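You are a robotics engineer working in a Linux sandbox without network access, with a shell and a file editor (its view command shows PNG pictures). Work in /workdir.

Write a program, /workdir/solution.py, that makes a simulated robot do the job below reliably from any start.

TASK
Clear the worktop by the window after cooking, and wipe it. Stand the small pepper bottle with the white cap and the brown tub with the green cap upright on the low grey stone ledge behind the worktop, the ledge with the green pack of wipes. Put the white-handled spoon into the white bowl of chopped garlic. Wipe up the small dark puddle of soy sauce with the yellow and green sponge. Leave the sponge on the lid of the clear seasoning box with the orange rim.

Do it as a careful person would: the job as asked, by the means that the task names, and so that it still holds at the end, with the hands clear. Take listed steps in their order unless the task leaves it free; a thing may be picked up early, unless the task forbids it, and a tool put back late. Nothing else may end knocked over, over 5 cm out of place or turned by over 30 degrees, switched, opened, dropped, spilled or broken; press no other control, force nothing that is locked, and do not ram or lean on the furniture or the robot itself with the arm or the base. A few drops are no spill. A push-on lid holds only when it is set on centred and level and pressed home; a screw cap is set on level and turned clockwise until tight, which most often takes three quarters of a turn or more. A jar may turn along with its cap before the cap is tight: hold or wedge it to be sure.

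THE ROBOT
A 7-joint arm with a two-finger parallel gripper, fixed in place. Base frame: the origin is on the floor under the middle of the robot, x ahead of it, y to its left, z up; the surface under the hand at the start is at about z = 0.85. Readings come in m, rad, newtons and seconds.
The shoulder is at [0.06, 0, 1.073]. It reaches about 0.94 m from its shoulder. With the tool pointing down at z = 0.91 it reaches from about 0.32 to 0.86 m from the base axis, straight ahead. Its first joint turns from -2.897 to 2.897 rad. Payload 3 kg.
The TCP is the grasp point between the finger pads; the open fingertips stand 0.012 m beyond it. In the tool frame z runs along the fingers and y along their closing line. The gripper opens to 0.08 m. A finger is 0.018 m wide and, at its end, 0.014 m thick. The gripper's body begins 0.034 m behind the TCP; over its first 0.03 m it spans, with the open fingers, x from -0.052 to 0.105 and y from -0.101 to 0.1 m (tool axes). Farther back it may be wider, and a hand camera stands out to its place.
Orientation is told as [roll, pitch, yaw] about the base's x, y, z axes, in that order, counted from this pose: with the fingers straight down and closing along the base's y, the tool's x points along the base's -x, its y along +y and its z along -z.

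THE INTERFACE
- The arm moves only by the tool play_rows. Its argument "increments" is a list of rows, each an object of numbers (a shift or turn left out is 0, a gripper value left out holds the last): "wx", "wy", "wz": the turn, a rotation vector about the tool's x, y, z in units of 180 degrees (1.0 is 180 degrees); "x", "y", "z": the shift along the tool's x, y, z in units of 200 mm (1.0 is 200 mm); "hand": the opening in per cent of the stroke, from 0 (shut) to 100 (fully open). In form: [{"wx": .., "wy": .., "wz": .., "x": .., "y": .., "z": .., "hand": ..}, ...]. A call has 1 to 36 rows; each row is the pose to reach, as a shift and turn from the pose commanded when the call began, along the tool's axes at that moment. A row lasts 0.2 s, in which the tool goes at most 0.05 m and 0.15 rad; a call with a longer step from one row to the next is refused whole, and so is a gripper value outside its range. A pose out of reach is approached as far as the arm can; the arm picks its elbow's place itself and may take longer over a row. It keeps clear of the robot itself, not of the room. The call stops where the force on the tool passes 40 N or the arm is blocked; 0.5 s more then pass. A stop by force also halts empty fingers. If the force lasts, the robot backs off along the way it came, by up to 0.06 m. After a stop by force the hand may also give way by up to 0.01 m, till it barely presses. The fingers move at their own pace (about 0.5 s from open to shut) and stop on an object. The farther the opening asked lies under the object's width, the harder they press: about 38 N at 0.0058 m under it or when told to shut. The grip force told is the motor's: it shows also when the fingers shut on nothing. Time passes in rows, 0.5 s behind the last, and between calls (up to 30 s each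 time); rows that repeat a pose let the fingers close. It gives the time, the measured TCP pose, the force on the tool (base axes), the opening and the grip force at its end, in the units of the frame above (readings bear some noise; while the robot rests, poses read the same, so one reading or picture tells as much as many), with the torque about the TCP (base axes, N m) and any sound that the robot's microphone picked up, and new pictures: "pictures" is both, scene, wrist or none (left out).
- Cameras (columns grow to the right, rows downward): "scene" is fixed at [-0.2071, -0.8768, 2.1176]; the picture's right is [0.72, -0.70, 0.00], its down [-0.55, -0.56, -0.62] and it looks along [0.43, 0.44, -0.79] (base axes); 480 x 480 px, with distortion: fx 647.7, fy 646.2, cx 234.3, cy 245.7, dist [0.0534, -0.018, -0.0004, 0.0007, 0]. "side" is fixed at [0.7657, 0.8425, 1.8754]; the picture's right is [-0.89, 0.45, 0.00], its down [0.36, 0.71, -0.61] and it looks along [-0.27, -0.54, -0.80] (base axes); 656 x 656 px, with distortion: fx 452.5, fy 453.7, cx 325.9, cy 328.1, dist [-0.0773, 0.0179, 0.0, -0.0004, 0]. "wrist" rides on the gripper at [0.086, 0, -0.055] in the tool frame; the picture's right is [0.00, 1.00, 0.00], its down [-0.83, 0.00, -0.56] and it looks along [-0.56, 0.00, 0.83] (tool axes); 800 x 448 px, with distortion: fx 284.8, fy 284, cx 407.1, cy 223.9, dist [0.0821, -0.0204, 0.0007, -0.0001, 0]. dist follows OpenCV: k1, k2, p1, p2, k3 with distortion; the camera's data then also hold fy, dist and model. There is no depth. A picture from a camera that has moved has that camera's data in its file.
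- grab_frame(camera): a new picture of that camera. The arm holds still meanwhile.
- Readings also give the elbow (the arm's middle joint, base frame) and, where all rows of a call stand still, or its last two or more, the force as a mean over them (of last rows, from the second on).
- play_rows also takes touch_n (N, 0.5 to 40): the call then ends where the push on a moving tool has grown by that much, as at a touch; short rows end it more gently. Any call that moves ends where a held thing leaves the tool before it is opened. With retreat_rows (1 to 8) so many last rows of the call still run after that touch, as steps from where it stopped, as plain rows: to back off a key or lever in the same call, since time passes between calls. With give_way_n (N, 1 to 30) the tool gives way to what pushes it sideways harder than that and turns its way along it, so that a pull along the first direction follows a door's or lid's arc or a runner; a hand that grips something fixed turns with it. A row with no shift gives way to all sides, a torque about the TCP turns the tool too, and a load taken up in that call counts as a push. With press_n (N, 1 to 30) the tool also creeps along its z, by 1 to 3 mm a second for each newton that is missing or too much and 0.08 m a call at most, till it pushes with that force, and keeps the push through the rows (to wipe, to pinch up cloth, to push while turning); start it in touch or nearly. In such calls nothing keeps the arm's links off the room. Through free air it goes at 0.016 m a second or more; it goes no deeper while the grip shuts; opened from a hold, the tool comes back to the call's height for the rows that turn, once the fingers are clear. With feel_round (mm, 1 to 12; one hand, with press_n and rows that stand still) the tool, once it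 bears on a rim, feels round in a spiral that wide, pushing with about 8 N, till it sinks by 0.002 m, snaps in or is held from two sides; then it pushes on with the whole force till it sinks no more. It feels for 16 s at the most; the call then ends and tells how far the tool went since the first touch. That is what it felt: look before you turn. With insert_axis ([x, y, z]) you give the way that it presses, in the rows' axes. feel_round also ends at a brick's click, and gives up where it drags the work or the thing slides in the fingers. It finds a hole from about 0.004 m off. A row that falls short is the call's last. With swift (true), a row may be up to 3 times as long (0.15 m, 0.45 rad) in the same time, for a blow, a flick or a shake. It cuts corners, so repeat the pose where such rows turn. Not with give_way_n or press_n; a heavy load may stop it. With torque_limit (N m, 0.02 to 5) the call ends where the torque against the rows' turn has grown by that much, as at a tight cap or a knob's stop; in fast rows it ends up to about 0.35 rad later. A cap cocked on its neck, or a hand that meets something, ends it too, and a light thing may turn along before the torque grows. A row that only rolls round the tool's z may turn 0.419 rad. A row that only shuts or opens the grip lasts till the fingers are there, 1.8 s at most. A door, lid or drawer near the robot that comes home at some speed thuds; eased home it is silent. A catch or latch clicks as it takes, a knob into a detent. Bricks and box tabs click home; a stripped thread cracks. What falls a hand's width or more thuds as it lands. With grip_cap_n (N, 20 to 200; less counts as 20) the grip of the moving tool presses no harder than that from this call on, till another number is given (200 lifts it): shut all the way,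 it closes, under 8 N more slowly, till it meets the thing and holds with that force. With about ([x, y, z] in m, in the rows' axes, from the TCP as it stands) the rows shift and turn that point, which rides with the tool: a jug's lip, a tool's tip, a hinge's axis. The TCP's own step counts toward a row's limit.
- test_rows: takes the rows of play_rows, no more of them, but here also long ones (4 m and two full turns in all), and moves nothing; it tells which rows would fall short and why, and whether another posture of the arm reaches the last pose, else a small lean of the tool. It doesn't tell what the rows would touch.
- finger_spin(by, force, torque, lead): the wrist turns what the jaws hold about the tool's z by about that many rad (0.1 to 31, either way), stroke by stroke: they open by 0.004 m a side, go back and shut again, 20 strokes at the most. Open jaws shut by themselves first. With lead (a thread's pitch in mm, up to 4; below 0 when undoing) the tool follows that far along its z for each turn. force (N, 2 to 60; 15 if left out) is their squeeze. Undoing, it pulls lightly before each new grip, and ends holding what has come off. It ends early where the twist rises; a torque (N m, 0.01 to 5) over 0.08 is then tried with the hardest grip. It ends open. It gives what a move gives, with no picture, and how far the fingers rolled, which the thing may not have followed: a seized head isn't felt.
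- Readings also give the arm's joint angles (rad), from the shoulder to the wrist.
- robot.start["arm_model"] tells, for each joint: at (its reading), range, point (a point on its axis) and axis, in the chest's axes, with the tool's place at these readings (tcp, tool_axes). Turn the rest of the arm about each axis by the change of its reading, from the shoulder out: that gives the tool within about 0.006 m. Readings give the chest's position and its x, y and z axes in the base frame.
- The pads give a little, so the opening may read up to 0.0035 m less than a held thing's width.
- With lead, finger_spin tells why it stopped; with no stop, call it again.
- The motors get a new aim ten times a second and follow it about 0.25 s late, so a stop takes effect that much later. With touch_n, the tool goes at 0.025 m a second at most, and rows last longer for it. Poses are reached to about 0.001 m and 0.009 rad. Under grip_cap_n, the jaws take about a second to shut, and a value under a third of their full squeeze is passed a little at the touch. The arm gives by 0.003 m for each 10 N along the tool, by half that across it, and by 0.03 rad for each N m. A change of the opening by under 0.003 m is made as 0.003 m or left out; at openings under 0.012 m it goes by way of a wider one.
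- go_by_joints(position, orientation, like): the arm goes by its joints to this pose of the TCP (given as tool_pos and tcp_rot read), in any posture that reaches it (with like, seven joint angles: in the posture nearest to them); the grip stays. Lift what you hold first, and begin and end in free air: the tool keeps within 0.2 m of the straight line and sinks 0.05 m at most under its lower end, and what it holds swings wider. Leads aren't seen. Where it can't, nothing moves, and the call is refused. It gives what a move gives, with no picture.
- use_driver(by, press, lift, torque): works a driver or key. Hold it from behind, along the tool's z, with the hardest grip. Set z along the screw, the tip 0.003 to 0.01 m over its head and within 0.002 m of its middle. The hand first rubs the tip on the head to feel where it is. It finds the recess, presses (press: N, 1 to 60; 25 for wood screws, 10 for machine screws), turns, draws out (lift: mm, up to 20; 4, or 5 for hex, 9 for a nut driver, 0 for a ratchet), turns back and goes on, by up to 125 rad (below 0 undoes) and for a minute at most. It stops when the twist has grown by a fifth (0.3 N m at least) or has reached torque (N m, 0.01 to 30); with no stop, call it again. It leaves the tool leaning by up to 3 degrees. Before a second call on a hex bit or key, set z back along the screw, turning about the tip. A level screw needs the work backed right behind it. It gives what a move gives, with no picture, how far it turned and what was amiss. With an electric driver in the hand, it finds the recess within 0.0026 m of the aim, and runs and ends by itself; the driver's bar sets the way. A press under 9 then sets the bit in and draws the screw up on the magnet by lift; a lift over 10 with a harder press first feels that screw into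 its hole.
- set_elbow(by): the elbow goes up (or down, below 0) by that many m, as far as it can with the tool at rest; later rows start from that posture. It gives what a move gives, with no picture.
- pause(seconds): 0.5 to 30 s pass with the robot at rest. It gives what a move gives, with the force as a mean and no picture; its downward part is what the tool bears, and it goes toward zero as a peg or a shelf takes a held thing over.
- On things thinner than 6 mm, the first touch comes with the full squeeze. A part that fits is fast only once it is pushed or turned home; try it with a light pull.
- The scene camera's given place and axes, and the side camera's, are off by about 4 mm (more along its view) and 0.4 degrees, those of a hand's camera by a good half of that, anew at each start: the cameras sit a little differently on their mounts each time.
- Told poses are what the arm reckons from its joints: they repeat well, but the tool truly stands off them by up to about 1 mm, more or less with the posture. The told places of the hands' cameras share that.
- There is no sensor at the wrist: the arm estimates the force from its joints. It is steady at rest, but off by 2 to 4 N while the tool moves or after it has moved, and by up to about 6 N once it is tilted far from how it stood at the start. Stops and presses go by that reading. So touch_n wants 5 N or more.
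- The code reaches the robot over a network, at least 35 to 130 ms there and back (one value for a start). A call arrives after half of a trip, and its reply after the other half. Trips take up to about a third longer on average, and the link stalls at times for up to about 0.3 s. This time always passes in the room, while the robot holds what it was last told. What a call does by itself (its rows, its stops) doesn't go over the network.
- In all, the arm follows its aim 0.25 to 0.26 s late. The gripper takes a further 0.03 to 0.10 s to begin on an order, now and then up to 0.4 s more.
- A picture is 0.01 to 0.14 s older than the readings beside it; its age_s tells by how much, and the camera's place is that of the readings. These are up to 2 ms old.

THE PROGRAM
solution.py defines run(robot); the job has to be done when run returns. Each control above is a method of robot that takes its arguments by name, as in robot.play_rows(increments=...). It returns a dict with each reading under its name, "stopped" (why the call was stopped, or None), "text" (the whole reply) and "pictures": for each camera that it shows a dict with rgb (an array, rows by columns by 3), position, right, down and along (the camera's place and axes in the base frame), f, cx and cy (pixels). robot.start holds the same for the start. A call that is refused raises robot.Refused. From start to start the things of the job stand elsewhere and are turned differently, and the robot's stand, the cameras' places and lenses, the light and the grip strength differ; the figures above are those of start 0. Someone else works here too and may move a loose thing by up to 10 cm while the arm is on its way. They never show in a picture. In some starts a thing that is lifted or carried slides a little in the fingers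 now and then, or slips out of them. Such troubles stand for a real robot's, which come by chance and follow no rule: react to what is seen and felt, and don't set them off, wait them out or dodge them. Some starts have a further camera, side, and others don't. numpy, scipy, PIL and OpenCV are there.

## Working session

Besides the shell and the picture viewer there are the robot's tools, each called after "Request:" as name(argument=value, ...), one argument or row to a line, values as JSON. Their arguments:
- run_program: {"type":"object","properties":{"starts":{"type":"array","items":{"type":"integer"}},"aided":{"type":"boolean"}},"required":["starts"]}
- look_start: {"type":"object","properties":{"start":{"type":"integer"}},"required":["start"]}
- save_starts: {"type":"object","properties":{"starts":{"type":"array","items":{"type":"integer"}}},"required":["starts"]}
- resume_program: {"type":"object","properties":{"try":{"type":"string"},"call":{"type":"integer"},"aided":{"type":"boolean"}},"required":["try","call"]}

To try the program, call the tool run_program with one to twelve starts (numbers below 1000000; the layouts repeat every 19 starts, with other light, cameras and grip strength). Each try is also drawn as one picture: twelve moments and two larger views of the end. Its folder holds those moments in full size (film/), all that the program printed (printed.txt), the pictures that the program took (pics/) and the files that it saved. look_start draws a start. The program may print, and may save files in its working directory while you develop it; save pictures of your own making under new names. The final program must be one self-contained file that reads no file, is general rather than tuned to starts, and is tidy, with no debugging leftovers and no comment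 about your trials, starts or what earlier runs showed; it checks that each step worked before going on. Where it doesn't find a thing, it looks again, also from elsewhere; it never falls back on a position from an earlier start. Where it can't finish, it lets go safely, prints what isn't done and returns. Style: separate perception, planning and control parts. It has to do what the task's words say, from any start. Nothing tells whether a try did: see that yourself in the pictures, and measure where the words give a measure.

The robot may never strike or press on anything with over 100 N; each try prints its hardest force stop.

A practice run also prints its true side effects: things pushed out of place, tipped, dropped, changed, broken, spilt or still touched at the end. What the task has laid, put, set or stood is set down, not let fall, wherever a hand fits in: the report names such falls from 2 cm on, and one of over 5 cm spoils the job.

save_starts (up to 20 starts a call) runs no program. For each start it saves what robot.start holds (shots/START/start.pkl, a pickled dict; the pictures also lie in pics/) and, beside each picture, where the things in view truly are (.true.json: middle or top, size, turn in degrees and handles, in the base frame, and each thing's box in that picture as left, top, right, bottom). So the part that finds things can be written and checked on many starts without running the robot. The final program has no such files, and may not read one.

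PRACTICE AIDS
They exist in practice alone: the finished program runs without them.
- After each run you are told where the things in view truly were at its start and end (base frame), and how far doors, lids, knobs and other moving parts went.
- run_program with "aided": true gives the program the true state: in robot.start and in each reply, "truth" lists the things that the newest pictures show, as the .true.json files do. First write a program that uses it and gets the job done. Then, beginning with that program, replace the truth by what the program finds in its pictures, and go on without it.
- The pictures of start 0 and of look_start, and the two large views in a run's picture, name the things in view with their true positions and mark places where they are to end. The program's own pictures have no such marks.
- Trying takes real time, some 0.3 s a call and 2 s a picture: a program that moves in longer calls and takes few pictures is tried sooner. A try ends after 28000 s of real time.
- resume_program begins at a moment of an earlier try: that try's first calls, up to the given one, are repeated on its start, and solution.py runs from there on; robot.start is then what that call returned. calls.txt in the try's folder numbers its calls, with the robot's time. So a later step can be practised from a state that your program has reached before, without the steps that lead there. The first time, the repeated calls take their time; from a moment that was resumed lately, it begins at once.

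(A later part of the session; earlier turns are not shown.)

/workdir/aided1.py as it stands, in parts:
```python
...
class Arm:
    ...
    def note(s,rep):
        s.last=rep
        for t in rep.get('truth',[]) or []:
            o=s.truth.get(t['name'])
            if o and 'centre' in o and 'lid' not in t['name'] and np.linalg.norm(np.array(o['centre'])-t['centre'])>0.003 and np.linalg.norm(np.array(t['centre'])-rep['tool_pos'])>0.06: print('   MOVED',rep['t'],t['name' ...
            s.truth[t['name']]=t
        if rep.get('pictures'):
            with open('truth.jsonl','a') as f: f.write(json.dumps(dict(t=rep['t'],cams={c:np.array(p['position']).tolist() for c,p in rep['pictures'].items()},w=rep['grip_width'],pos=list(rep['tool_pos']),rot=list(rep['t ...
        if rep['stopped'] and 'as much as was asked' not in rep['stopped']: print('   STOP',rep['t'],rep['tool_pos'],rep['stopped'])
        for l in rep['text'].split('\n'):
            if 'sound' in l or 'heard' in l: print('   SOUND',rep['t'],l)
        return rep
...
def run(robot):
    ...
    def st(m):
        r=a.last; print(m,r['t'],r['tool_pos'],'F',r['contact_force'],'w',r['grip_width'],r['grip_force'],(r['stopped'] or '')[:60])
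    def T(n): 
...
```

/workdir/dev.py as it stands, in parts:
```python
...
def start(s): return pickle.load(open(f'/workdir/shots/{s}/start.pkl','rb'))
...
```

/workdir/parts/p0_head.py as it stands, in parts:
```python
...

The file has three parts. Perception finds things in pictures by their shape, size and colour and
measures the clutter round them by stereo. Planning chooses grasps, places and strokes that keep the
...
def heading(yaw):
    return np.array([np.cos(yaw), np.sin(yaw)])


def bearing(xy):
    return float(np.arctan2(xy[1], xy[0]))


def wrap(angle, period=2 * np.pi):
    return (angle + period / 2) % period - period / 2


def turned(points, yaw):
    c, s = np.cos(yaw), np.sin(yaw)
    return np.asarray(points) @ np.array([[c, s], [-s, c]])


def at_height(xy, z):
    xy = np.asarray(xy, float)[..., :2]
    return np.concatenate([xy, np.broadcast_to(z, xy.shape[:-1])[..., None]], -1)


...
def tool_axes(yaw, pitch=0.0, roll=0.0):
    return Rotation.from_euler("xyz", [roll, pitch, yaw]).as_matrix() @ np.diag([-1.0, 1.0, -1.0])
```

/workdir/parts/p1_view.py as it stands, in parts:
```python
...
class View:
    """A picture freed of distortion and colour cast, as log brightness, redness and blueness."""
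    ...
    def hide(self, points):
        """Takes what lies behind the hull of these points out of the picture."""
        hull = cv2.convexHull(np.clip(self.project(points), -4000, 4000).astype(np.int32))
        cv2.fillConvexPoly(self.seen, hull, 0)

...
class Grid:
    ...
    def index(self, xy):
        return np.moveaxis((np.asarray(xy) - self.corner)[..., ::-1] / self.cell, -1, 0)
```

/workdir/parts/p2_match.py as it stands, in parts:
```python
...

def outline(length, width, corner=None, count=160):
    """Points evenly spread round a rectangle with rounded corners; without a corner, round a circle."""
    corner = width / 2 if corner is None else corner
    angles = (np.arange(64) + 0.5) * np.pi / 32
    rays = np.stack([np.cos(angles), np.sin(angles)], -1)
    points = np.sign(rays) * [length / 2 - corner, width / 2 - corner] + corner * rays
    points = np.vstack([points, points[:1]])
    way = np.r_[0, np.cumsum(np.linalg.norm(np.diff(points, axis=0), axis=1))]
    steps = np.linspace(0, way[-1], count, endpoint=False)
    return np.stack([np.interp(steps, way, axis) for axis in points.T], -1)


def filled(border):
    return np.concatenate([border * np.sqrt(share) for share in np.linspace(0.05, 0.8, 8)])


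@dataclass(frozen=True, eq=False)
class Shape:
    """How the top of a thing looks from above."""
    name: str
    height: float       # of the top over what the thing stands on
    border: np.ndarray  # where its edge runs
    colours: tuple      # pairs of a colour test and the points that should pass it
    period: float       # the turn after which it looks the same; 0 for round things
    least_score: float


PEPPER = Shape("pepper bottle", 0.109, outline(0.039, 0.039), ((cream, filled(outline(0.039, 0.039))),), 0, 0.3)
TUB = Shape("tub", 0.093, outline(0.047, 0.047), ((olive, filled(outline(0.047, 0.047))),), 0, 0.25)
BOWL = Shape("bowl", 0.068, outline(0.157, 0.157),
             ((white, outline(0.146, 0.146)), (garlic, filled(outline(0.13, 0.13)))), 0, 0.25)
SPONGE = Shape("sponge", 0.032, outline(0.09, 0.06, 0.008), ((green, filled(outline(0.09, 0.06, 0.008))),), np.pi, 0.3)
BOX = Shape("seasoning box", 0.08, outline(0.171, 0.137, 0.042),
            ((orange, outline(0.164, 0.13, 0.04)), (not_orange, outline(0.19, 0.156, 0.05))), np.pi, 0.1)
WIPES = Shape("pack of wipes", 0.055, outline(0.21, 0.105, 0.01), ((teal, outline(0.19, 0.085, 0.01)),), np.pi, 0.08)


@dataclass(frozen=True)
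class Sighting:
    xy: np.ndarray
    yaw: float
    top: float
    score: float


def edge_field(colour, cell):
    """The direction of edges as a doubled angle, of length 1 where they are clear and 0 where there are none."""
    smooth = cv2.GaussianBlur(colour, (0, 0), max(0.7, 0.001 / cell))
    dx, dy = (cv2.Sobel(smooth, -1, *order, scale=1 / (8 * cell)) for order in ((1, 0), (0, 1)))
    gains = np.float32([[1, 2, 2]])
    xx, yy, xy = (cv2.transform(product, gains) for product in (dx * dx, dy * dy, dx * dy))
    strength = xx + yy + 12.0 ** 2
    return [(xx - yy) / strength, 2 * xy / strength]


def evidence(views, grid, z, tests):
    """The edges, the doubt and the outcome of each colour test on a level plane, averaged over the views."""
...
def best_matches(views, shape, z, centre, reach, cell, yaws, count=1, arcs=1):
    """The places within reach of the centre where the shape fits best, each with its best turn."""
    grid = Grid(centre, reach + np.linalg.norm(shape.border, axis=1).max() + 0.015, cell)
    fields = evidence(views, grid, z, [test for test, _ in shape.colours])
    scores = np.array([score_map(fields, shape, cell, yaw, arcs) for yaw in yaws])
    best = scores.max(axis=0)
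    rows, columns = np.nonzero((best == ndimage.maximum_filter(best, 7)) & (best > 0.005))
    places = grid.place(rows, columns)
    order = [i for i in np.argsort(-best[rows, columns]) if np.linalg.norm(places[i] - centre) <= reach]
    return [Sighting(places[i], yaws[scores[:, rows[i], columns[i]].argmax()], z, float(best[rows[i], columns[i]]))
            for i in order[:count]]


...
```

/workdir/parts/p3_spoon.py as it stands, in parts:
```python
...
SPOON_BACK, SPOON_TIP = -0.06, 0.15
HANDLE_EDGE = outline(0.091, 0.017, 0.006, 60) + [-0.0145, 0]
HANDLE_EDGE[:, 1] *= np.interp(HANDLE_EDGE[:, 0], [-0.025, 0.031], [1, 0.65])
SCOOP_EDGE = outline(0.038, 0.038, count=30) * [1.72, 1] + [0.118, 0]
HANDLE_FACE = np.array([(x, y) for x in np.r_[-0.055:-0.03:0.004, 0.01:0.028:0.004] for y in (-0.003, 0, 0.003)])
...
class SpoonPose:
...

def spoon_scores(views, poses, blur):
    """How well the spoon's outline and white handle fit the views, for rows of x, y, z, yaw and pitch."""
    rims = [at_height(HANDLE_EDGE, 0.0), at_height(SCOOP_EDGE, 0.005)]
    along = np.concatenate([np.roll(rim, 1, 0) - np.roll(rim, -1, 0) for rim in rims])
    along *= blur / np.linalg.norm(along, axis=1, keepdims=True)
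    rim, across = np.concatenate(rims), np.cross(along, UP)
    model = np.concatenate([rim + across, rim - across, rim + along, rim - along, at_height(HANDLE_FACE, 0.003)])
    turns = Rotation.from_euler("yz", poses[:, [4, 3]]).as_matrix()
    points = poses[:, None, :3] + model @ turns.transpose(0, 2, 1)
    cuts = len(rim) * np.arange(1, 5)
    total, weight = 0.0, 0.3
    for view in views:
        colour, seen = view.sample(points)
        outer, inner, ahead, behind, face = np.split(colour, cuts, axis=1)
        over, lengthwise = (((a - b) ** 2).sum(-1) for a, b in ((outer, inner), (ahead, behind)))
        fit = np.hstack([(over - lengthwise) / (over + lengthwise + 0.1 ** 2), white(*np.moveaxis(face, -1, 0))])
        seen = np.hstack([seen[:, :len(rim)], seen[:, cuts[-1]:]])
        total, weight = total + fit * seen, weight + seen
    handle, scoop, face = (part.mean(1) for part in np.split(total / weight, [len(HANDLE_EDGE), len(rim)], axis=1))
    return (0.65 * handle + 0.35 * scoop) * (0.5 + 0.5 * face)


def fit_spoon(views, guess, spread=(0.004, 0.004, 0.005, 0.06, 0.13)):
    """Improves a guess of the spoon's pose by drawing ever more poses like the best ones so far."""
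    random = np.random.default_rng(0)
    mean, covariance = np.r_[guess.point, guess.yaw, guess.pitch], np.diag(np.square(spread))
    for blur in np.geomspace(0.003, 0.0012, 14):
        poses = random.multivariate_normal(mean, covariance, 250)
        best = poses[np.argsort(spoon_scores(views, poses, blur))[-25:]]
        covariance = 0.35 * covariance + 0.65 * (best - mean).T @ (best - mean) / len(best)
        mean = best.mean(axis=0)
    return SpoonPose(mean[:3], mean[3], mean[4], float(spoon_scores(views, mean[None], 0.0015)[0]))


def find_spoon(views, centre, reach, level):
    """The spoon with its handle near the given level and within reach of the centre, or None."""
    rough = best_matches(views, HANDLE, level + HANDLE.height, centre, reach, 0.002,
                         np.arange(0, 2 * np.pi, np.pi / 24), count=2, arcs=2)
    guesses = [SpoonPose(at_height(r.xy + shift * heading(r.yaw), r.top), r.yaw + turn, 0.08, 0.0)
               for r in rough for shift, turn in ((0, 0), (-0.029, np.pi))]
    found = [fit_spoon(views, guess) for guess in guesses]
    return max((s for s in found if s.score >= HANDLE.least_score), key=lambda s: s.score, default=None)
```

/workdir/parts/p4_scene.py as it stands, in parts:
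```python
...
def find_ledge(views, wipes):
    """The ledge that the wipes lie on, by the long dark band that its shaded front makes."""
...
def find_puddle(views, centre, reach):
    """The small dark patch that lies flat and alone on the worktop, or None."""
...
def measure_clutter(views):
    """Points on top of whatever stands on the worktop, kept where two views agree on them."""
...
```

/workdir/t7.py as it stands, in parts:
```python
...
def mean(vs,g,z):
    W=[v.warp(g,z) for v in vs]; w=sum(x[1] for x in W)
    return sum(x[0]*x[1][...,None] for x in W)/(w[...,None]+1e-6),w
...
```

```bash
cd /workdir && python - <<'EOF'
s=open('parts/p2_match.py').read()
old=s[s.index("@dataclass(frozen=True, eq=False)\nclass Shape"):s.index("def edge_field")]
new='''@dataclass(frozen=True, eq=False)
class Shape:
    """How the top of a thing looks from above."""
    name: str
    height: float       # of the top over what the thing stands on
    levels: tuple       # what it may stand on
    border: np.ndarray  # where the top's edge runs
    body: np.ndarray    # the outline of the whole thing
    colours: tuple      # pairs of a colour test and the points that should pass it
    period: float       # the turn after which it looks the same; 0 for round things
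    least_score: float


PEPPER = Shape("pepper bottle", 0.109, (WORKTOP, LEDGE), circle(0.039), circle(0.06),
               ((cream, filled(circle(0.039))),), 0, 0.38)
TUB = Shape("tub", 0.093, (WORKTOP, LEDGE), circle(0.047), circle(0.056),
            ((olive, filled(circle(0.047))),), 0, 0.3)
BOWL = Shape("bowl", 0.068, (WORKTOP,), circle(0.157), circle(0.16),
             ((white, circle(0.146)), (garlic, filled(circle(0.13)))), 0, 0.25)
SPONGE = Shape("sponge", 0.032, (WORKTOP, LID), outline(0.09, 0.06, 0.008), outline(0.09, 0.06, 0.008),
               ((green, filled(outline(0.09, 0.06, 0.008))),), np.pi, 0.3)
BOX = Shape("seasoning box", 0.08, (WORKTOP,), outline(0.171, 0.137, 0.042), outline(0.176, 0.141, 0.042),
            ((orange, outline(0.164, 0.13, 0.04)), (not_orange, outline(0.19, 0.156, 0.05))), np.pi, 0.22)
WIPES = Shape("pack of wipes", 0.055, (LEDGE,), outline(0.21, 0.105, 0.01), outline(0.22, 0.11, 0.01),
              ((teal, outline(0.19, 0.085, 0.01)),), np.pi, 0.25)

# The spoon is described from its grasp point on the handle, with x towards its tip.
SPOON_TIP = 0.15
HANDLE = outline(0.091, 0.017, 0.006, 60) + [-0.0145, 0]
HANDLE[:, 1] *= np.interp(HANDLE[:, 0], [-0.025, 0.031], [1, 0.65])
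HANDLE_FACE = np.array([(x, y) for x in np.r_[-0.055:-0.03:0.004, 0.01:0.028:0.004] for y in (-0.003, 0, 0.003)])
SCOOP = circle(0.038, 30) * [1.72, 1] + [0.118, 0]
SPOON = Shape("spoon", 0.007, (LID, WORKTOP + BOWL.height, LEDGE, WORKTOP), HANDLE, np.vstack([HANDLE, SCOOP]),
              ((white, HANDLE_FACE),), 2 * np.pi, 0.4)


@dataclass(frozen=True)
class Sighting:
    point: np.ndarray   # the middle of the top, or the spoon's grasp point
    yaw: float
    score: float
    pitch: float = 0.0  # by which the spoon's tip is lower

    @property
    def xy(self):
        return self.point[:2]

    def place(self, points):
        """Where points of the shape lie."""
        return self.point + Rotation.from_euler("yz", [self.pitch, self.yaw]).apply(at_height(points, 0.0))


'''
s=s.replace(old,new)
old=s[s.index("def outline"):s.index("def filled")]
new='''def outline(length, width, corner, count=160):
    """Points evenly spread round a rectangle with rounded corners."""
    angles = (np.arange(64) + 0.5) * np.pi / 32
    rays = np.stack([np.cos(angles), np.sin(angles)], -1)
    points = np.sign(rays) * [length / 2 - corner, width / 2 - corner] + corner * rays
    points = np.vstack([points, points[:1]])
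    way = np.r_[0, np.cumsum(np.linalg.norm(np.diff(points, axis=0), axis=1))]
    steps = np.linspace(0, way[-1], count, endpoint=False)
    return np.stack([np.interp(steps, way, axis) for axis in points.T], -1)


def circle(diameter, count=160):
    return outline(diameter, diameter, diameter / 2, count)


'''
s=s.replace(old,new)
s=s[:s.index("    return [Sighting(places[i]")]+'''    return [Sighting(at_height(places[i], z), yaws[scores[:, rows[i], columns[i]].argmax()], best[rows[i], columns[i]])
            for i in order[:count]]

'''
open('parts/p2_match.py','w').write(s)

s=open('parts/p3_spoon.py').read()
s="\n"+s[s.index("def spoon_scores"):s.index("def find_spoon")]
s=s.replace("HANDLE_EDGE","HANDLE").replace("SCOOP_EDGE","SCOOP")
s=s.replace("total, weight = 0.0, 0.3","total, weight = 0.07, 0.2")
s=s.replace("def fit_spoon(views, guess, spread=(0.004, 0.004, 0.005, 0.06, 0.13)):","def fit_spoon(views, guess):")
s=s.replace("np.diag(np.square(spread))","np.diag([0.004, 0.004, 0.005, 0.06, 0.13]) ** 2")
s=s.replace("SpoonPose(mean[:3], mean[3], mean[4], float(spoon_scores(views, mean[None], 0.0015)[0]))","Sighting(mean[:3], mean[3], spoon_scores(views, mean[None], 0.0015)[0], mean[4])")
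s+='''def fits_on_level(views, shape, centre, reach, z):
    """A few poses of the shape with its top near height z: matched roughly, then fitted closely."""
    if shape is SPOON:
        matches = best_matches(views, shape, z, centre, reach, 0.002, np.arange(48) * np.pi / 24, count=2, arcs=2)
        flipped = [replace(m, point=m.place([2 * HANDLE[:, 0].mean(), 0]), yaw=m.yaw + np.pi) for m in matches]
        return [fit_spoon(views, replace(match, pitch=0.1)) for match in matches + flipped]
    yaws = np.arange(0, shape.period, np.pi / 18) if shape.period else np.zeros(1)
    spread = np.radians(np.arange(-7.5, 8, 1.5)) if shape.period else np.zeros(1)
    cell = min(0.003, np.ptp(shape.border, axis=0).min() / 20)
    return [fine for rough in best_matches(views, shape, z, centre, reach, cell, yaws, count=3)
            for fine in best_matches(views, shape, z, rough.xy, 0.008, 0.001, rough.yaw + spread, arcs=5)]


def best_fit(fits, shape):
    return max((fit for fit in fits if fit.score >= shape.least_score), key=lambda fit: fit.score, default=None)


def find(views, shape, centre, reach):
    """The thing of this shape within reach of the centre, or None."""
    return best_fit([fit for level in shape.levels
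                     for fit in fits_on_level(views, shape, centre, reach, level + shape.height)], shape)


def find_again(views, shape, expected, reach=0.03):
    """The thing near where it is expected, or None."""
    fits = ([fit_spoon(views, expected)] if shape is SPOON
            else fits_on_level(views, shape, expected.xy, reach, expected.point[2]))
    return best_fit([fit for fit in fits if np.linalg.norm(fit.point - expected.point) <= reach], shape)

'''
open('parts/p3_spoon.py','w').write(s)
EOF
cat > parts/p5_plan.py <<'EOF'

class Scene:
    """What is known of the kitchen: the things of the job as solids, and all else as points."""

    def __init__(self):
        self.things = {}
        self.clutter = np.zeros((0, 3))
        self.ledge = None
        self.puddle = None

    def solid(self, shape):
        return self.things[shape].place(np.concatenate([shape.body * share for share in (1, 0.75, 0.5, 0.25)]))

    def note(self, shape, sighting):
        self.things[shape] = sighting
        self.add_clutter(np.zeros((0, 3)))

    def add_clutter(self, points):
        self.clutter = np.vstack([self.clutter, points])
        for shape in self.things:
            solid = self.solid(shape)
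            away = cKDTree(solid[:, :2]).query(self.clutter[:, :2], distance_upper_bound=0.03)[0]
            self.clutter = self.clutter[(away > 0.018) | (self.clutter[:, 2] > solid[:, 2].max() + 0.03)]

    def obstacles(self, near, reach, without=()):
        points = np.concatenate([self.clutter] + [self.solid(shape) for shape in self.things if shape not in without])
        return points[np.linalg.norm(points[:, :2] - near[:2], axis=1) < reach]

    def stands_on(self, shape, level):
        return abs(self.things[shape].point[2] - shape.height - level) < 0.012

    def is_on_ledge(self, shape):
        return self.stands_on(shape, LEDGE) and (self.things[shape].xy - self.ledge.edge) @ heading(self.ledge.yaw) > 0.04

    def spoon_is_in_bowl(self):
        spoon, bowl = self.things[SPOON], self.things[BOWL]
        middle, scoop = spoon.place([[0.045, 0], SCOOP.mean(axis=0)]) - bowl.point
        return np.linalg.norm(middle[:2]) < 0.062 and np.linalg.norm(scoop[:2]) < 0.06 and scoop[2] < -0.005

    def sponge_is_on_lid(self):
        return self.stands_on(SPONGE, LID) and np.linalg.norm(self.things[SPONGE].xy - self.things[BOX].xy) < 0.03


# ========================================================================================== planning

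CRUISE = TALLEST + 0.035   # the empty hand passes over everything at this height
NEAREST, FARTHEST = 0.33, 0.84
WRIST_MIDDLE = 0.78        # the tool's yaw from the arm's bearing with the last joint in mid range
FULL_OPENING = 0.08
SPOON_SLOPE = np.radians(19)
YAWS = np.arange(24) * np.pi / 12


class Setback(Exception):
    """A step cannot go on as planned."""


@dataclass(frozen=True)
class Pose:
    position: np.ndarray
    yaw: float
    pitch: float = 0.0

    @property
    def axes(self):
        return tool_axes(self.yaw, self.pitch)

    @property
    def twist(self):
        """How far the wrist is turned from the middle of its range."""
        return wrap(self.yaw - bearing(self.position) - WRIST_MIDDLE)

    def at(self, z):
        return replace(self, position=at_height(self.position, z))

    def raised(self, by):
        return self.at(self.position[2] + by)


@dataclass(frozen=True)
class Grip:
    """How a thing is held."""
    depth: float    # of the tool's point under the thing's top
    opening: float  # to come and go with
    closing: float
    widths: tuple   # the least and most that the fingers read while they hold it


GRIPS = {PEPPER: Grip(0.028, FULL_OPENING, 0.0, (0.03, 0.066)),
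         TUB: Grip(0.028, FULL_OPENING, 0.0, (0.038, 0.06)),
         SPOON: Grip(-0.007, 0.036, 0.0, (0.006, 0.022)),
         SPONGE: Grip(0.009, FULL_OPENING, 0.037, (0.03, 0.066))}


@dataclass(frozen=True)
class Load:
    """The thing in the hand."""
    shape: Shape
    taken: Sighting
    grasp: Pose

    @property
    def points(self):
        """Its top and bottom outlines in the tool's axes."""
        top = self.taken.place(self.shape.body)
        return (np.vstack([top, top - self.shape.height * UP]) - self.grasp.position) @ self.grasp.axes

    def block(self, slide=0.0):
        low, high = self.points.min(axis=0), self.points.max(axis=0)
        return low[0], high[0], low[1], high[1], high[2] + slide

    def sighting(self, pose):
        """Where it is with the hand at this pose."""
        turn = pose.axes @ self.grasp.axes.T
        tip = turn @ (self.taken.place([1.0, 0.0]) - self.taken.point)
        return Sighting(pose.position + turn @ (self.taken.point - self.grasp.position), bearing(tip), 0.0,
                        -np.arcsin(tip[2]))


def hand_blocks(opening):
    """The body, knuckles and fingers: the span in the tool's x and y, and the z at which each ends."""
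    half = opening / 2
    return [(-0.052, 0.105, -0.101, 0.101, -0.034),
            (-0.012, 0.012, -half - 0.032, half + 0.032, -0.016),
            (-0.009, 0.009, -half - 0.015, half + 0.015, 0.012)]


def gaps(points, pose, blocks):
    """The distance of each point from the blocks and the way that they came; below 0 inside."""
    x, y, z = ((points - pose.position) @ pose.axes).T
    result = np.full(len(points), 1.0)
    for x_from, x_to, y_from, y_to, z_end in blocks:
        beyond = np.stack([np.maximum(x_from - x, x - x_to), np.maximum(y_from - y, y - y_to), z - z_end])
        result = np.minimum(result, np.linalg.norm(np.maximum(beyond, 0), axis=0) + np.minimum(beyond.max(axis=0), 0))
    return result


def clearance(points, pose, blocks):
    return gaps(points, pose, blocks).min(initial=1.0)


def merit(points, pose, blocks):
    """Room for the hand counts most, up to what is ample; then a wrist and a reach well within their range."""
    strain = 0.001 * pose.twist ** 2 + 0.1 * max(0.0, abs(pose.twist) - 2.3)
    stretch = 0.2 * max(0.0, np.linalg.norm(pose.position[:2]) - 0.78)
    return min(clearance(points, pose, blocks), 0.025) - strain - stretch


def best_pose(poses, points, blocks, bonus=lambda pose: 0.0):
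    pose = max(poses, key=lambda pose: merit(points, pose, blocks) + bonus(pose), default=None)
    if pose is None or clearance(points, pose, blocks) < -0.006:
        raise Setback("there is no room for the hand")
    return pose


def route(start, goal, step):
    """Poses one step apart on the straight way, bent round the robot where it would pass too near."""
    shares = np.linspace(0, 1, 200)
    line = start.position + np.outer(shares, goal.position - start.position)
    radius = np.linalg.norm(line[:, :2], axis=1, keepdims=True)
    line[:, :2] *= np.maximum(1, min(NEAREST, radius[0, 0], radius[-1, 0]) / radius)
    turn = bearing(goal.position) + goal.twist - bearing(start.position) - start.twist
    tilt = goal.pitch - start.pitch
    effort = np.maximum(np.linalg.norm(np.diff(line, axis=0), axis=1) / step, np.hypot(turn, tilt) / 0.12 / 199)
    effort = np.r_[0, np.cumsum(effort + 1e-9)]
    stops = np.interp(np.linspace(0, effort[-1], int(np.ceil(effort[-1])) + 1)[1:], effort, shares)
    return [Pose(np.array([np.interp(share, shares, axis) for axis in line.T]),
                 start.yaw + share * turn, start.pitch + share * tilt) for share in stops]


def plan_carrying_height(scene, load, start, goal):
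    """The lowest height at which the hand and its load pass clear of everything on the way."""
    blocks = hand_blocks(GRIPS[load.shape].widths[1]) + [load.block(slide=0.02)]
    z = max(start.position[2], goal.position[2], load.grasp.position[2] + 0.03)
    for pose in [start] + route(start.at(z), goal.at(z), 0.015):
        points = scene.obstacles(pose.position, 0.2)
        while clearance(points, pose.at(z), blocks) < 0.012 and z < CRUISE + 0.12:
            z += 0.01
    return z


def within_reach(xy):
    radius = np.linalg.norm(xy)
    return xy * np.clip(radius, NEAREST, FARTHEST - 0.04) / radius


def plan_sweep(again):
    """Viewpoints over all the worktop; a further sweep looks from other places and turned aside."""
    radius, z, aside = ((0.33, 1.27, 0.0), (0.34, 1.29, 0.5), (0.33, 1.21, -0.5))[again % 3]
    return [Pose(at_height((radius + 0.05 * (k % 2)) * heading(yaw), z), yaw + aside)
            for k, yaw in enumerate(np.linspace(-1.1 - aside, 1.5 - aside, 11))]


def plan_scan(xy, wide):
    """Three viewpoints over a place; the wide ones stand higher and further back."""
    yaw = bearing(xy)
    back, z, aside = (0.11, 1.26, 0.07) if wide else (0.025, CRUISE, 0.05)
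    return [Pose(at_height(within_reach(xy + turned(offset, yaw)), z), yaw)
            for offset in ((-back, aside), (0.045 - back, 0), (-back, -aside))]


def plan_glances(scene, shape, here):
    """Viewpoints from which a thing shows beside what the hand holds, the better ones first."""
    thing = scene.things[shape]
    poses = [Pose(at_height(thing.xy + turned((-0.01, aside), yaw), thing.point[2] + 0.15), yaw)
             for yaw in YAWS[::2] for aside in (-0.09, 0.09)]
    points, blocks = scene.obstacles(thing.xy, 0.3), hand_blocks(FULL_OPENING)
    ahead = heading(scene.ledge.yaw if scene.ledge else bearing(thing.xy))
    poses = [pose for pose in poses if NEAREST < np.linalg.norm(pose.position[:2]) < FARTHEST
             and (pose.position[:2] - thing.xy) @ ahead < 0.03]
    return sorted(poses, key=lambda pose: 0.004 * abs(wrap(pose.yaw - here.yaw)) - merit(points, pose, blocks)
                  + 0.03 * np.linalg.norm(pose.position - here.position))


def plan_grasp(scene, shape, yaw_now=None):
    thing, grip = scene.things[shape], GRIPS[shape]
    z = thing.point[2] - grip.depth
    if shape is SPOON:
        z = next((level + 0.0145 for level in (LID, LEDGE, WORKTOP) if -0.004 < thing.point[2] - level < 0.02), z)
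    poses = [Pose(at_height(thing.xy, z), yaw) for yaw in (thing.yaw + np.array([0, np.pi]) if shape.period else YAWS)]
    points = scene.obstacles(thing.xy, 0.2, without=(shape, BOX) if z > LID and shape.period else (shape,))

    def bonus(pose):
        keeps_yaw = yaw_now is not None and abs(wrap(pose.yaw - yaw_now)) < 0.13
        sees_spoon = shape is SPOON and pose.yaw == thing.yaw
        return 0.003 * keeps_yaw + 0.005 * sees_spoon

    return best_pose(poses, points, hand_blocks(grip.opening), bonus)


def plan_ledge_spot(scene, shape, keep_free=()):
    """Where to stand a bottle: near, with room round it, and out of the way of the hand poses to keep free."""
    radius, grip = shape.body.max(), GRIPS[shape]
    offsets = np.array([(depth, aside) for depth in np.arange(0.075, 0.2, 0.02) for aside in np.arange(-0.28, 0.29, 0.02)])
    spots = at_height(scene.ledge.edge + turned(offsets, scene.ledge.yaw), LEDGE + shape.height)
    points = scene.obstacles(scene.ledge.edge, 0.5, without=(shape,))
    points = points[points[:, 2] > LEDGE + 0.018]
    room = cKDTree(points[:, :2]).query(spots[:, :2])[0] - radius
    for pose in keep_free:
        room = np.minimum(room, gaps(spots, pose, hand_blocks(FULL_OPENING)) - radius + 0.02)
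    usable = (room > 0.008) & (np.linalg.norm(spots[:, :2], axis=1) < FARTHEST)
    poses = [Pose(spot - grip.depth * UP, scene.ledge.yaw + turn)
             for spot in spots[usable] for turn in np.arange(-3, 4) * np.pi / 6]
    nearest = cKDTree(spots[:, :2])

    def bonus(pose):
        distance = np.linalg.norm(pose.position[:2] - scene.things[shape].xy)
        return min(room[nearest.query(pose.position[:2])[1]], 0.035) - 0.03 * distance

    return best_pose(poses, points[points[:, 2] > LEDGE + 0.04], hand_blocks(grip.opening), bonus)


def plan_later_work(scene, shape):
    """The hand poses still to come that a bottle on the ledge must not block."""
    poses = []
    with suppress(Setback):
        if SPOON in scene.things:
            poses.append(plan_grasp(scene, SPOON))
    with suppress(Setback):
        if shape is PEPPER and TUB in scene.things and not scene.is_on_ledge(TUB):
            poses.append(plan_ledge_spot(scene, TUB, poses))
    return poses


def plan_spoon_in_bowl(scene, load):
    """The scoop goes down the far side of the bowl and the handle over the rim, pointing away from the puddle."""
    bowl = scene.things[BOWL]
    flip = wrap(load.grasp.yaw - load.taken.yaw)
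    pitch = (SPOON_SLOPE - load.taken.pitch) * np.sign(np.cos(flip))
    poses = []
    for yaw in YAWS:
        pose = Pose(np.zeros(3), yaw + flip, pitch)
        tip = at_height(bowl.xy + 0.058 * heading(yaw), WORKTOP + 0.03)
        poses.append(replace(pose, position=tip - load.sighting(pose).place([SPOON_TIP, 0])))
    poses = [pose for pose in poses if NEAREST - 0.02 < np.linalg.norm(pose.position[:2]) < FARTHEST]
    points = scene.obstacles(bowl.xy, 0.3, without=(BOWL,))
    tree = cKDTree(points)
    away = bearing((scene.puddle.xy if scene.puddle else 2 * bowl.xy) - bowl.xy)

    def bonus(pose):
        spoon = load.sighting(pose)
        return min(tree.query(spoon.place(HANDLE))[0].min(), 0.03) + 0.012 * np.cos(spoon.yaw - away)

    return best_pose(poses, points, hand_blocks(GRIPS[SPOON].opening), bonus)


def plan_wipe(scene, load):
    """The corners of a path to and fro over the puddle, along the worktop, as long as there is room for."""
    puddle, z = scene.puddle, WORKTOP + SPONGE.height - GRIPS[SPONGE].depth
    across = scene.ledge.yaw if scene.ledge else scene.things[BOX].yaw
    points, blocks = scene.obstacles(puddle.xy, 0.3), hand_blocks(0.045) + [load.block()]

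    def pose_at(lane, along, yaw):
        return Pose(at_height(puddle.xy + turned((lane, along), across), z), yaw)

    def room(along, yaw):
        return min(merit(points, pose_at(lane, along, yaw), blocks) for lane in (-0.01, 0.01))

    def free_length(sign, yaw):
        lengths = sign * np.arange(0.0, 0.075, 0.01)
        return ([0.0] + list(takewhile(lambda along: room(along, yaw) > min(0.008, room(0, yaw)), lengths[1:])))[-1]

    yaw = max(across + YAWS, key=lambda yaw: min(room(0, yaw), 0.012) + 0.004 * abs(np.sin(yaw - across))
              + 0.05 * (free_length(1, yaw) - free_length(-1, yaw)))
    far, near = sorted((free_length(1, yaw), free_length(-1, yaw)), key=abs, reverse=True)
    if abs(far - near) < 0.04 or clearance(points, pose_at(0, 0, yaw), blocks) < -0.006:
        raise Setback("there is no room to wipe")
    corners = [(0, far), (0, near), (0.01, near), (0.01, far), (-0.01, far), (-0.01, near), (0, near), (0, far)]
    return [pose_at(lane, along, yaw) for lane, along in corners]


def plan_sponge_on_lid(scene, yaw_now):
    box = scene.things[BOX]
    position = at_height(box.xy, LID + SPONGE.height - GRIPS[SPONGE].depth)
    return best_pose([Pose(position, yaw) for yaw in YAWS], scene.obstacles(box.xy, 0.2, without=(BOX,)),
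                     hand_blocks(FULL_OPENING), lambda pose: -0.002 * abs(wrap(pose.yaw - yaw_now)))

EOF
cat > parts/p6_control.py <<'EOF'

# =========================================================================================== control

class Arm:
    """Moves, grips and looks, and raises a Setback where the arm is stopped or loses what it holds."""

    def __init__(self, robot):
        self.robot = robot
        self.reading = robot.start
        self.load = None

    @property
    def pose(self):
        _, pitch, yaw = self.reading["tcp_rot"]
        return Pose(np.array(self.reading["tool_pos"], float), yaw, pitch)

    @property
    def z(self):
        return self.reading["tool_pos"][2]

    def holds(self, shape):
        least, most = GRIPS[shape].widths
        return least < self.reading["grip_width"] < most and self.reading["grip_force"] > 2.5

    def _play(self, poses, **options):
        """Goes through the poses; tells whether it was stopped on the way."""
        for first in range(0, len(poses), 36):
            here, axes = self.pose.position, tool_axes(*self.reading["tcp_rot"][::-1])
            rows = [dict(zip(("x", "y", "z", "wx", "wy", "wz"),
                             np.r_[(pose.position - here) @ axes / 0.2,
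                                   Rotation.from_matrix(axes.T @ pose.axes).as_rotvec() / np.pi].tolist()))
                    for pose in poses[first:first + 36]]
            try:
                self.reading = self.robot.play_rows(increments=rows, **options)
            except self.robot.Refused as refusal:
                raise Setback(f"a move was refused: {refusal}") from refusal
            if self.load and not self.holds(self.load.shape):
                name, self.load = self.load.shape.name, None
                raise Setback(f"the {name} slipped out of the fingers")
            if self.reading["stopped"]:
                return True
        return False

    def move(self, *goals, step=None, **options):
        step = step or (0.025 if self.load else 0.04)
        poses = [pose for start, goal in zip((self.pose,) + goals, goals) for pose in route(start, goal, step)]
        if self._play(poses, **options):
            raise Setback(f"the arm was stopped: {self.reading['stopped']}")

    def lower(self, goal, force, step=0.004):
        """Goes down to the goal gently; tells whether it touched something first."""
        touched_at = None
        for _ in range(5):
            if not self._play(route(self.pose, goal, step), touch_n=force):
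                return False
            if self.z < goal.position[2] + 0.016 or (touched_at is not None and touched_at - self.z < 0.003):
                break
            touched_at = self.z
        return True

    def grip(self, opening):
        for _ in range(2):
            self.reading = self.robot.play_rows(increments=[{"hand": 100 * opening / FULL_OPENING}] * 2)
            if not self.reading["stopped"]:
                break

    def look(self):
        """A view from the hand's camera, without the fingers and what they hold."""
        self.reading = self.robot.grab_frame(camera="wrist")
        view, pose = View(self.reading["pictures"]["wrist"]), self.pose
        finger = np.array([(x, self.reading["grip_width"] / 2 + y, z) for x in (-0.01, 0.01)
                           for y, z in ((-0.002, 0.013), (0.016, 0.013), (-0.002, -0.014), (0.004, -0.034), (0.034, -0.034))])
        for part in [finger, finger * [1, -1, 1]] + ([self.load.points] if self.load else []):
            view.hide(pose.position + part @ pose.axes.T)
        return view


class Job:
    """The steps of the task. Each looks first, and does nothing if it finds its work done."""

    def __init__(self, robot):
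        self.arm = Arm(robot)
        self.scene = Scene()
        self.sweeps = 0
        self.wiped = False

    # ---- getting about

    def travel(self, goal):
        """Goes up, over and down to the goal."""
        here = self.arm.pose
        if self.arm.load:
            z = plan_carrying_height(self.scene, self.arm.load, here, goal)
        elif np.linalg.norm((goal.position - here.position)[:2]) < 0.02 and abs(wrap(goal.yaw - here.yaw)) < 0.15:
            z = goal.position[2]
        else:
            z = max(CRUISE, goal.position[2], here.position[2])
        self.arm.move(here.at(z), goal.at(z), goal)

    def views_from(self, poses):
        views = []
        for pose in poses:
            self.travel(pose)
            views.append(self.arm.look())
        return views

    # ---- finding things

    def sweep(self):
        """Looks over the whole worktop and notes whatever is not known yet."""
        scene, poses = self.scene, plan_sweep(self.sweeps)
        if abs(bearing(self.arm.pose.position) - bearing(poses[-1].position)) < 1.3:
            poses.reverse()
        self.sweeps += 1
        views = self.views_from(poses)
        for shape in (BOX, BOWL, PEPPER, TUB, SPONGE, SPOON):
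            if shape not in scene.things:
                near_box = shape is SPOON and BOX in scene.things and self.sweeps == 1
                sighting = find(views, shape, *((scene.things[BOX].xy, 0.2) if near_box else EVERYWHERE))
                if sighting:
                    scene.note(shape, sighting)
        if not scene.ledge:
            wipes = find(views, WIPES, *EVERYWHERE)
            scene.ledge = wipes and find_ledge(views, wipes)
        scene.puddle = scene.puddle or find_puddle(views, *EVERYWHERE)
        scene.add_clutter(measure_clutter(views))

    def search(self, name, is_known):
        for _ in range(2):
            if not is_known():
                self.sweep()
        if not is_known():
            raise Setback(f"the {name} was not found")

    def locate(self, shape):
        """Finds a thing anew from above where it was last seen, or else anywhere."""
        for _ in range(2):
            self.search(shape.name, lambda: shape in self.scene.things)
            last = self.scene.things[shape].place(shape.body.mean(axis=0))[:2]
            for wide in (False, True):
                views = self.views_from(plan_scan(last, wide))
                sighting = find(views, shape, last, 0.25 if wide else 0.17)
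                if sighting:
                    self.scene.note(shape, sighting)
                    self.scene.add_clutter(measure_clutter(views))
                    return
            del self.scene.things[shape]
        raise Setback(f"the {shape.name} was not found")

    def confirm(self, shape, reach=0.03):
        """Tells whether the thing shows from here where it is thought to be, and notes its place."""
        expected = self.scene.things[shape]
        sighting = find_again([self.arm.look()], shape, expected, reach)
        if sighting:
            self.scene.note(shape, sighting)
        return sighting is not None

    def confirm_with_load(self, shape):
        for pose in plan_glances(self.scene, shape, self.arm.pose)[:3]:
            self.travel(pose)
            if self.confirm(shape, reach=0.13):
                return
        raise Setback(f"the {shape.name} is not where it was")

    # ---- taking and leaving things

    def take(self, shape):
        arm, scene, grip = self.arm, self.scene, GRIPS[shape]
        arm.grip(grip.opening)
        for _ in range(4):
            before = scene.things[shape]
            self.travel(plan_grasp(scene, shape).at(before.point[2] + 0.085))
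            if self.confirm(shape) and np.linalg.norm(scene.things[shape].xy - before.xy) < 0.015:
                break
            self.locate(shape)
        else:
            raise Setback(f"the {shape.name} does not show where it was found")
        seen = scene.things[shape]
        scene.note(shape, replace(seen, point=at_height(seen.xy, before.point[2]), pitch=before.pitch))
        grasp = plan_grasp(scene, shape, arm.pose.yaw)
        self.travel(grasp.at(before.point[2] + 0.04))
        arm.lower(grasp, force=8, step=0.01)
        if np.linalg.norm(arm.pose.position - grasp.position) > 0.005:
            raise Setback(f"the fingers did not get round the {shape.name}")
        arm.grip(grip.closing)
        if not arm.holds(shape):
            raise Setback(f"the fingers missed the {shape.name}")
        taken = scene.things.pop(shape)
        arm.load = Load(shape, replace(taken, point=at_height(taken.xy, grasp.position[2] + grip.depth)), grasp)

    def release(self, pose):
        """Opens the fingers, notes the thing as lying under this pose, and lifts the hand off it."""
        load, self.arm.load = self.arm.load, None
        self.scene.note(load.shape, load.sighting(pose))
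        self.arm.grip(GRIPS[load.shape].opening)
        self.arm.move(self.arm.pose.raised(0.03), step=0.01)
        self.arm.move(pose.raised(0.115))

    def set_down(self, pose):
        """Lowers the load till it stands, which may be early if it has slid in the fingers."""
        name = self.arm.load.shape.name
        self.travel(pose.raised(0.045))
        if not self.arm.lower(pose.raised(-0.012), force=6) or self.arm.z > pose.position[2] + 0.038:
            raise Setback(f"the {name} did not come to rest at the right height")
        self.release(pose)

    def let_go(self):
        """Puts back whatever the hand still holds, and lifts the hand clear."""
        with suppress(Setback):
            if self.arm.load:
                grasp = self.arm.load.grasp
                self.travel(grasp.raised(0.04))
                self.arm.lower(grasp.raised(-0.005), force=6)
                self.release(grasp)
        ...

EOF
```

```text
(no output)
```

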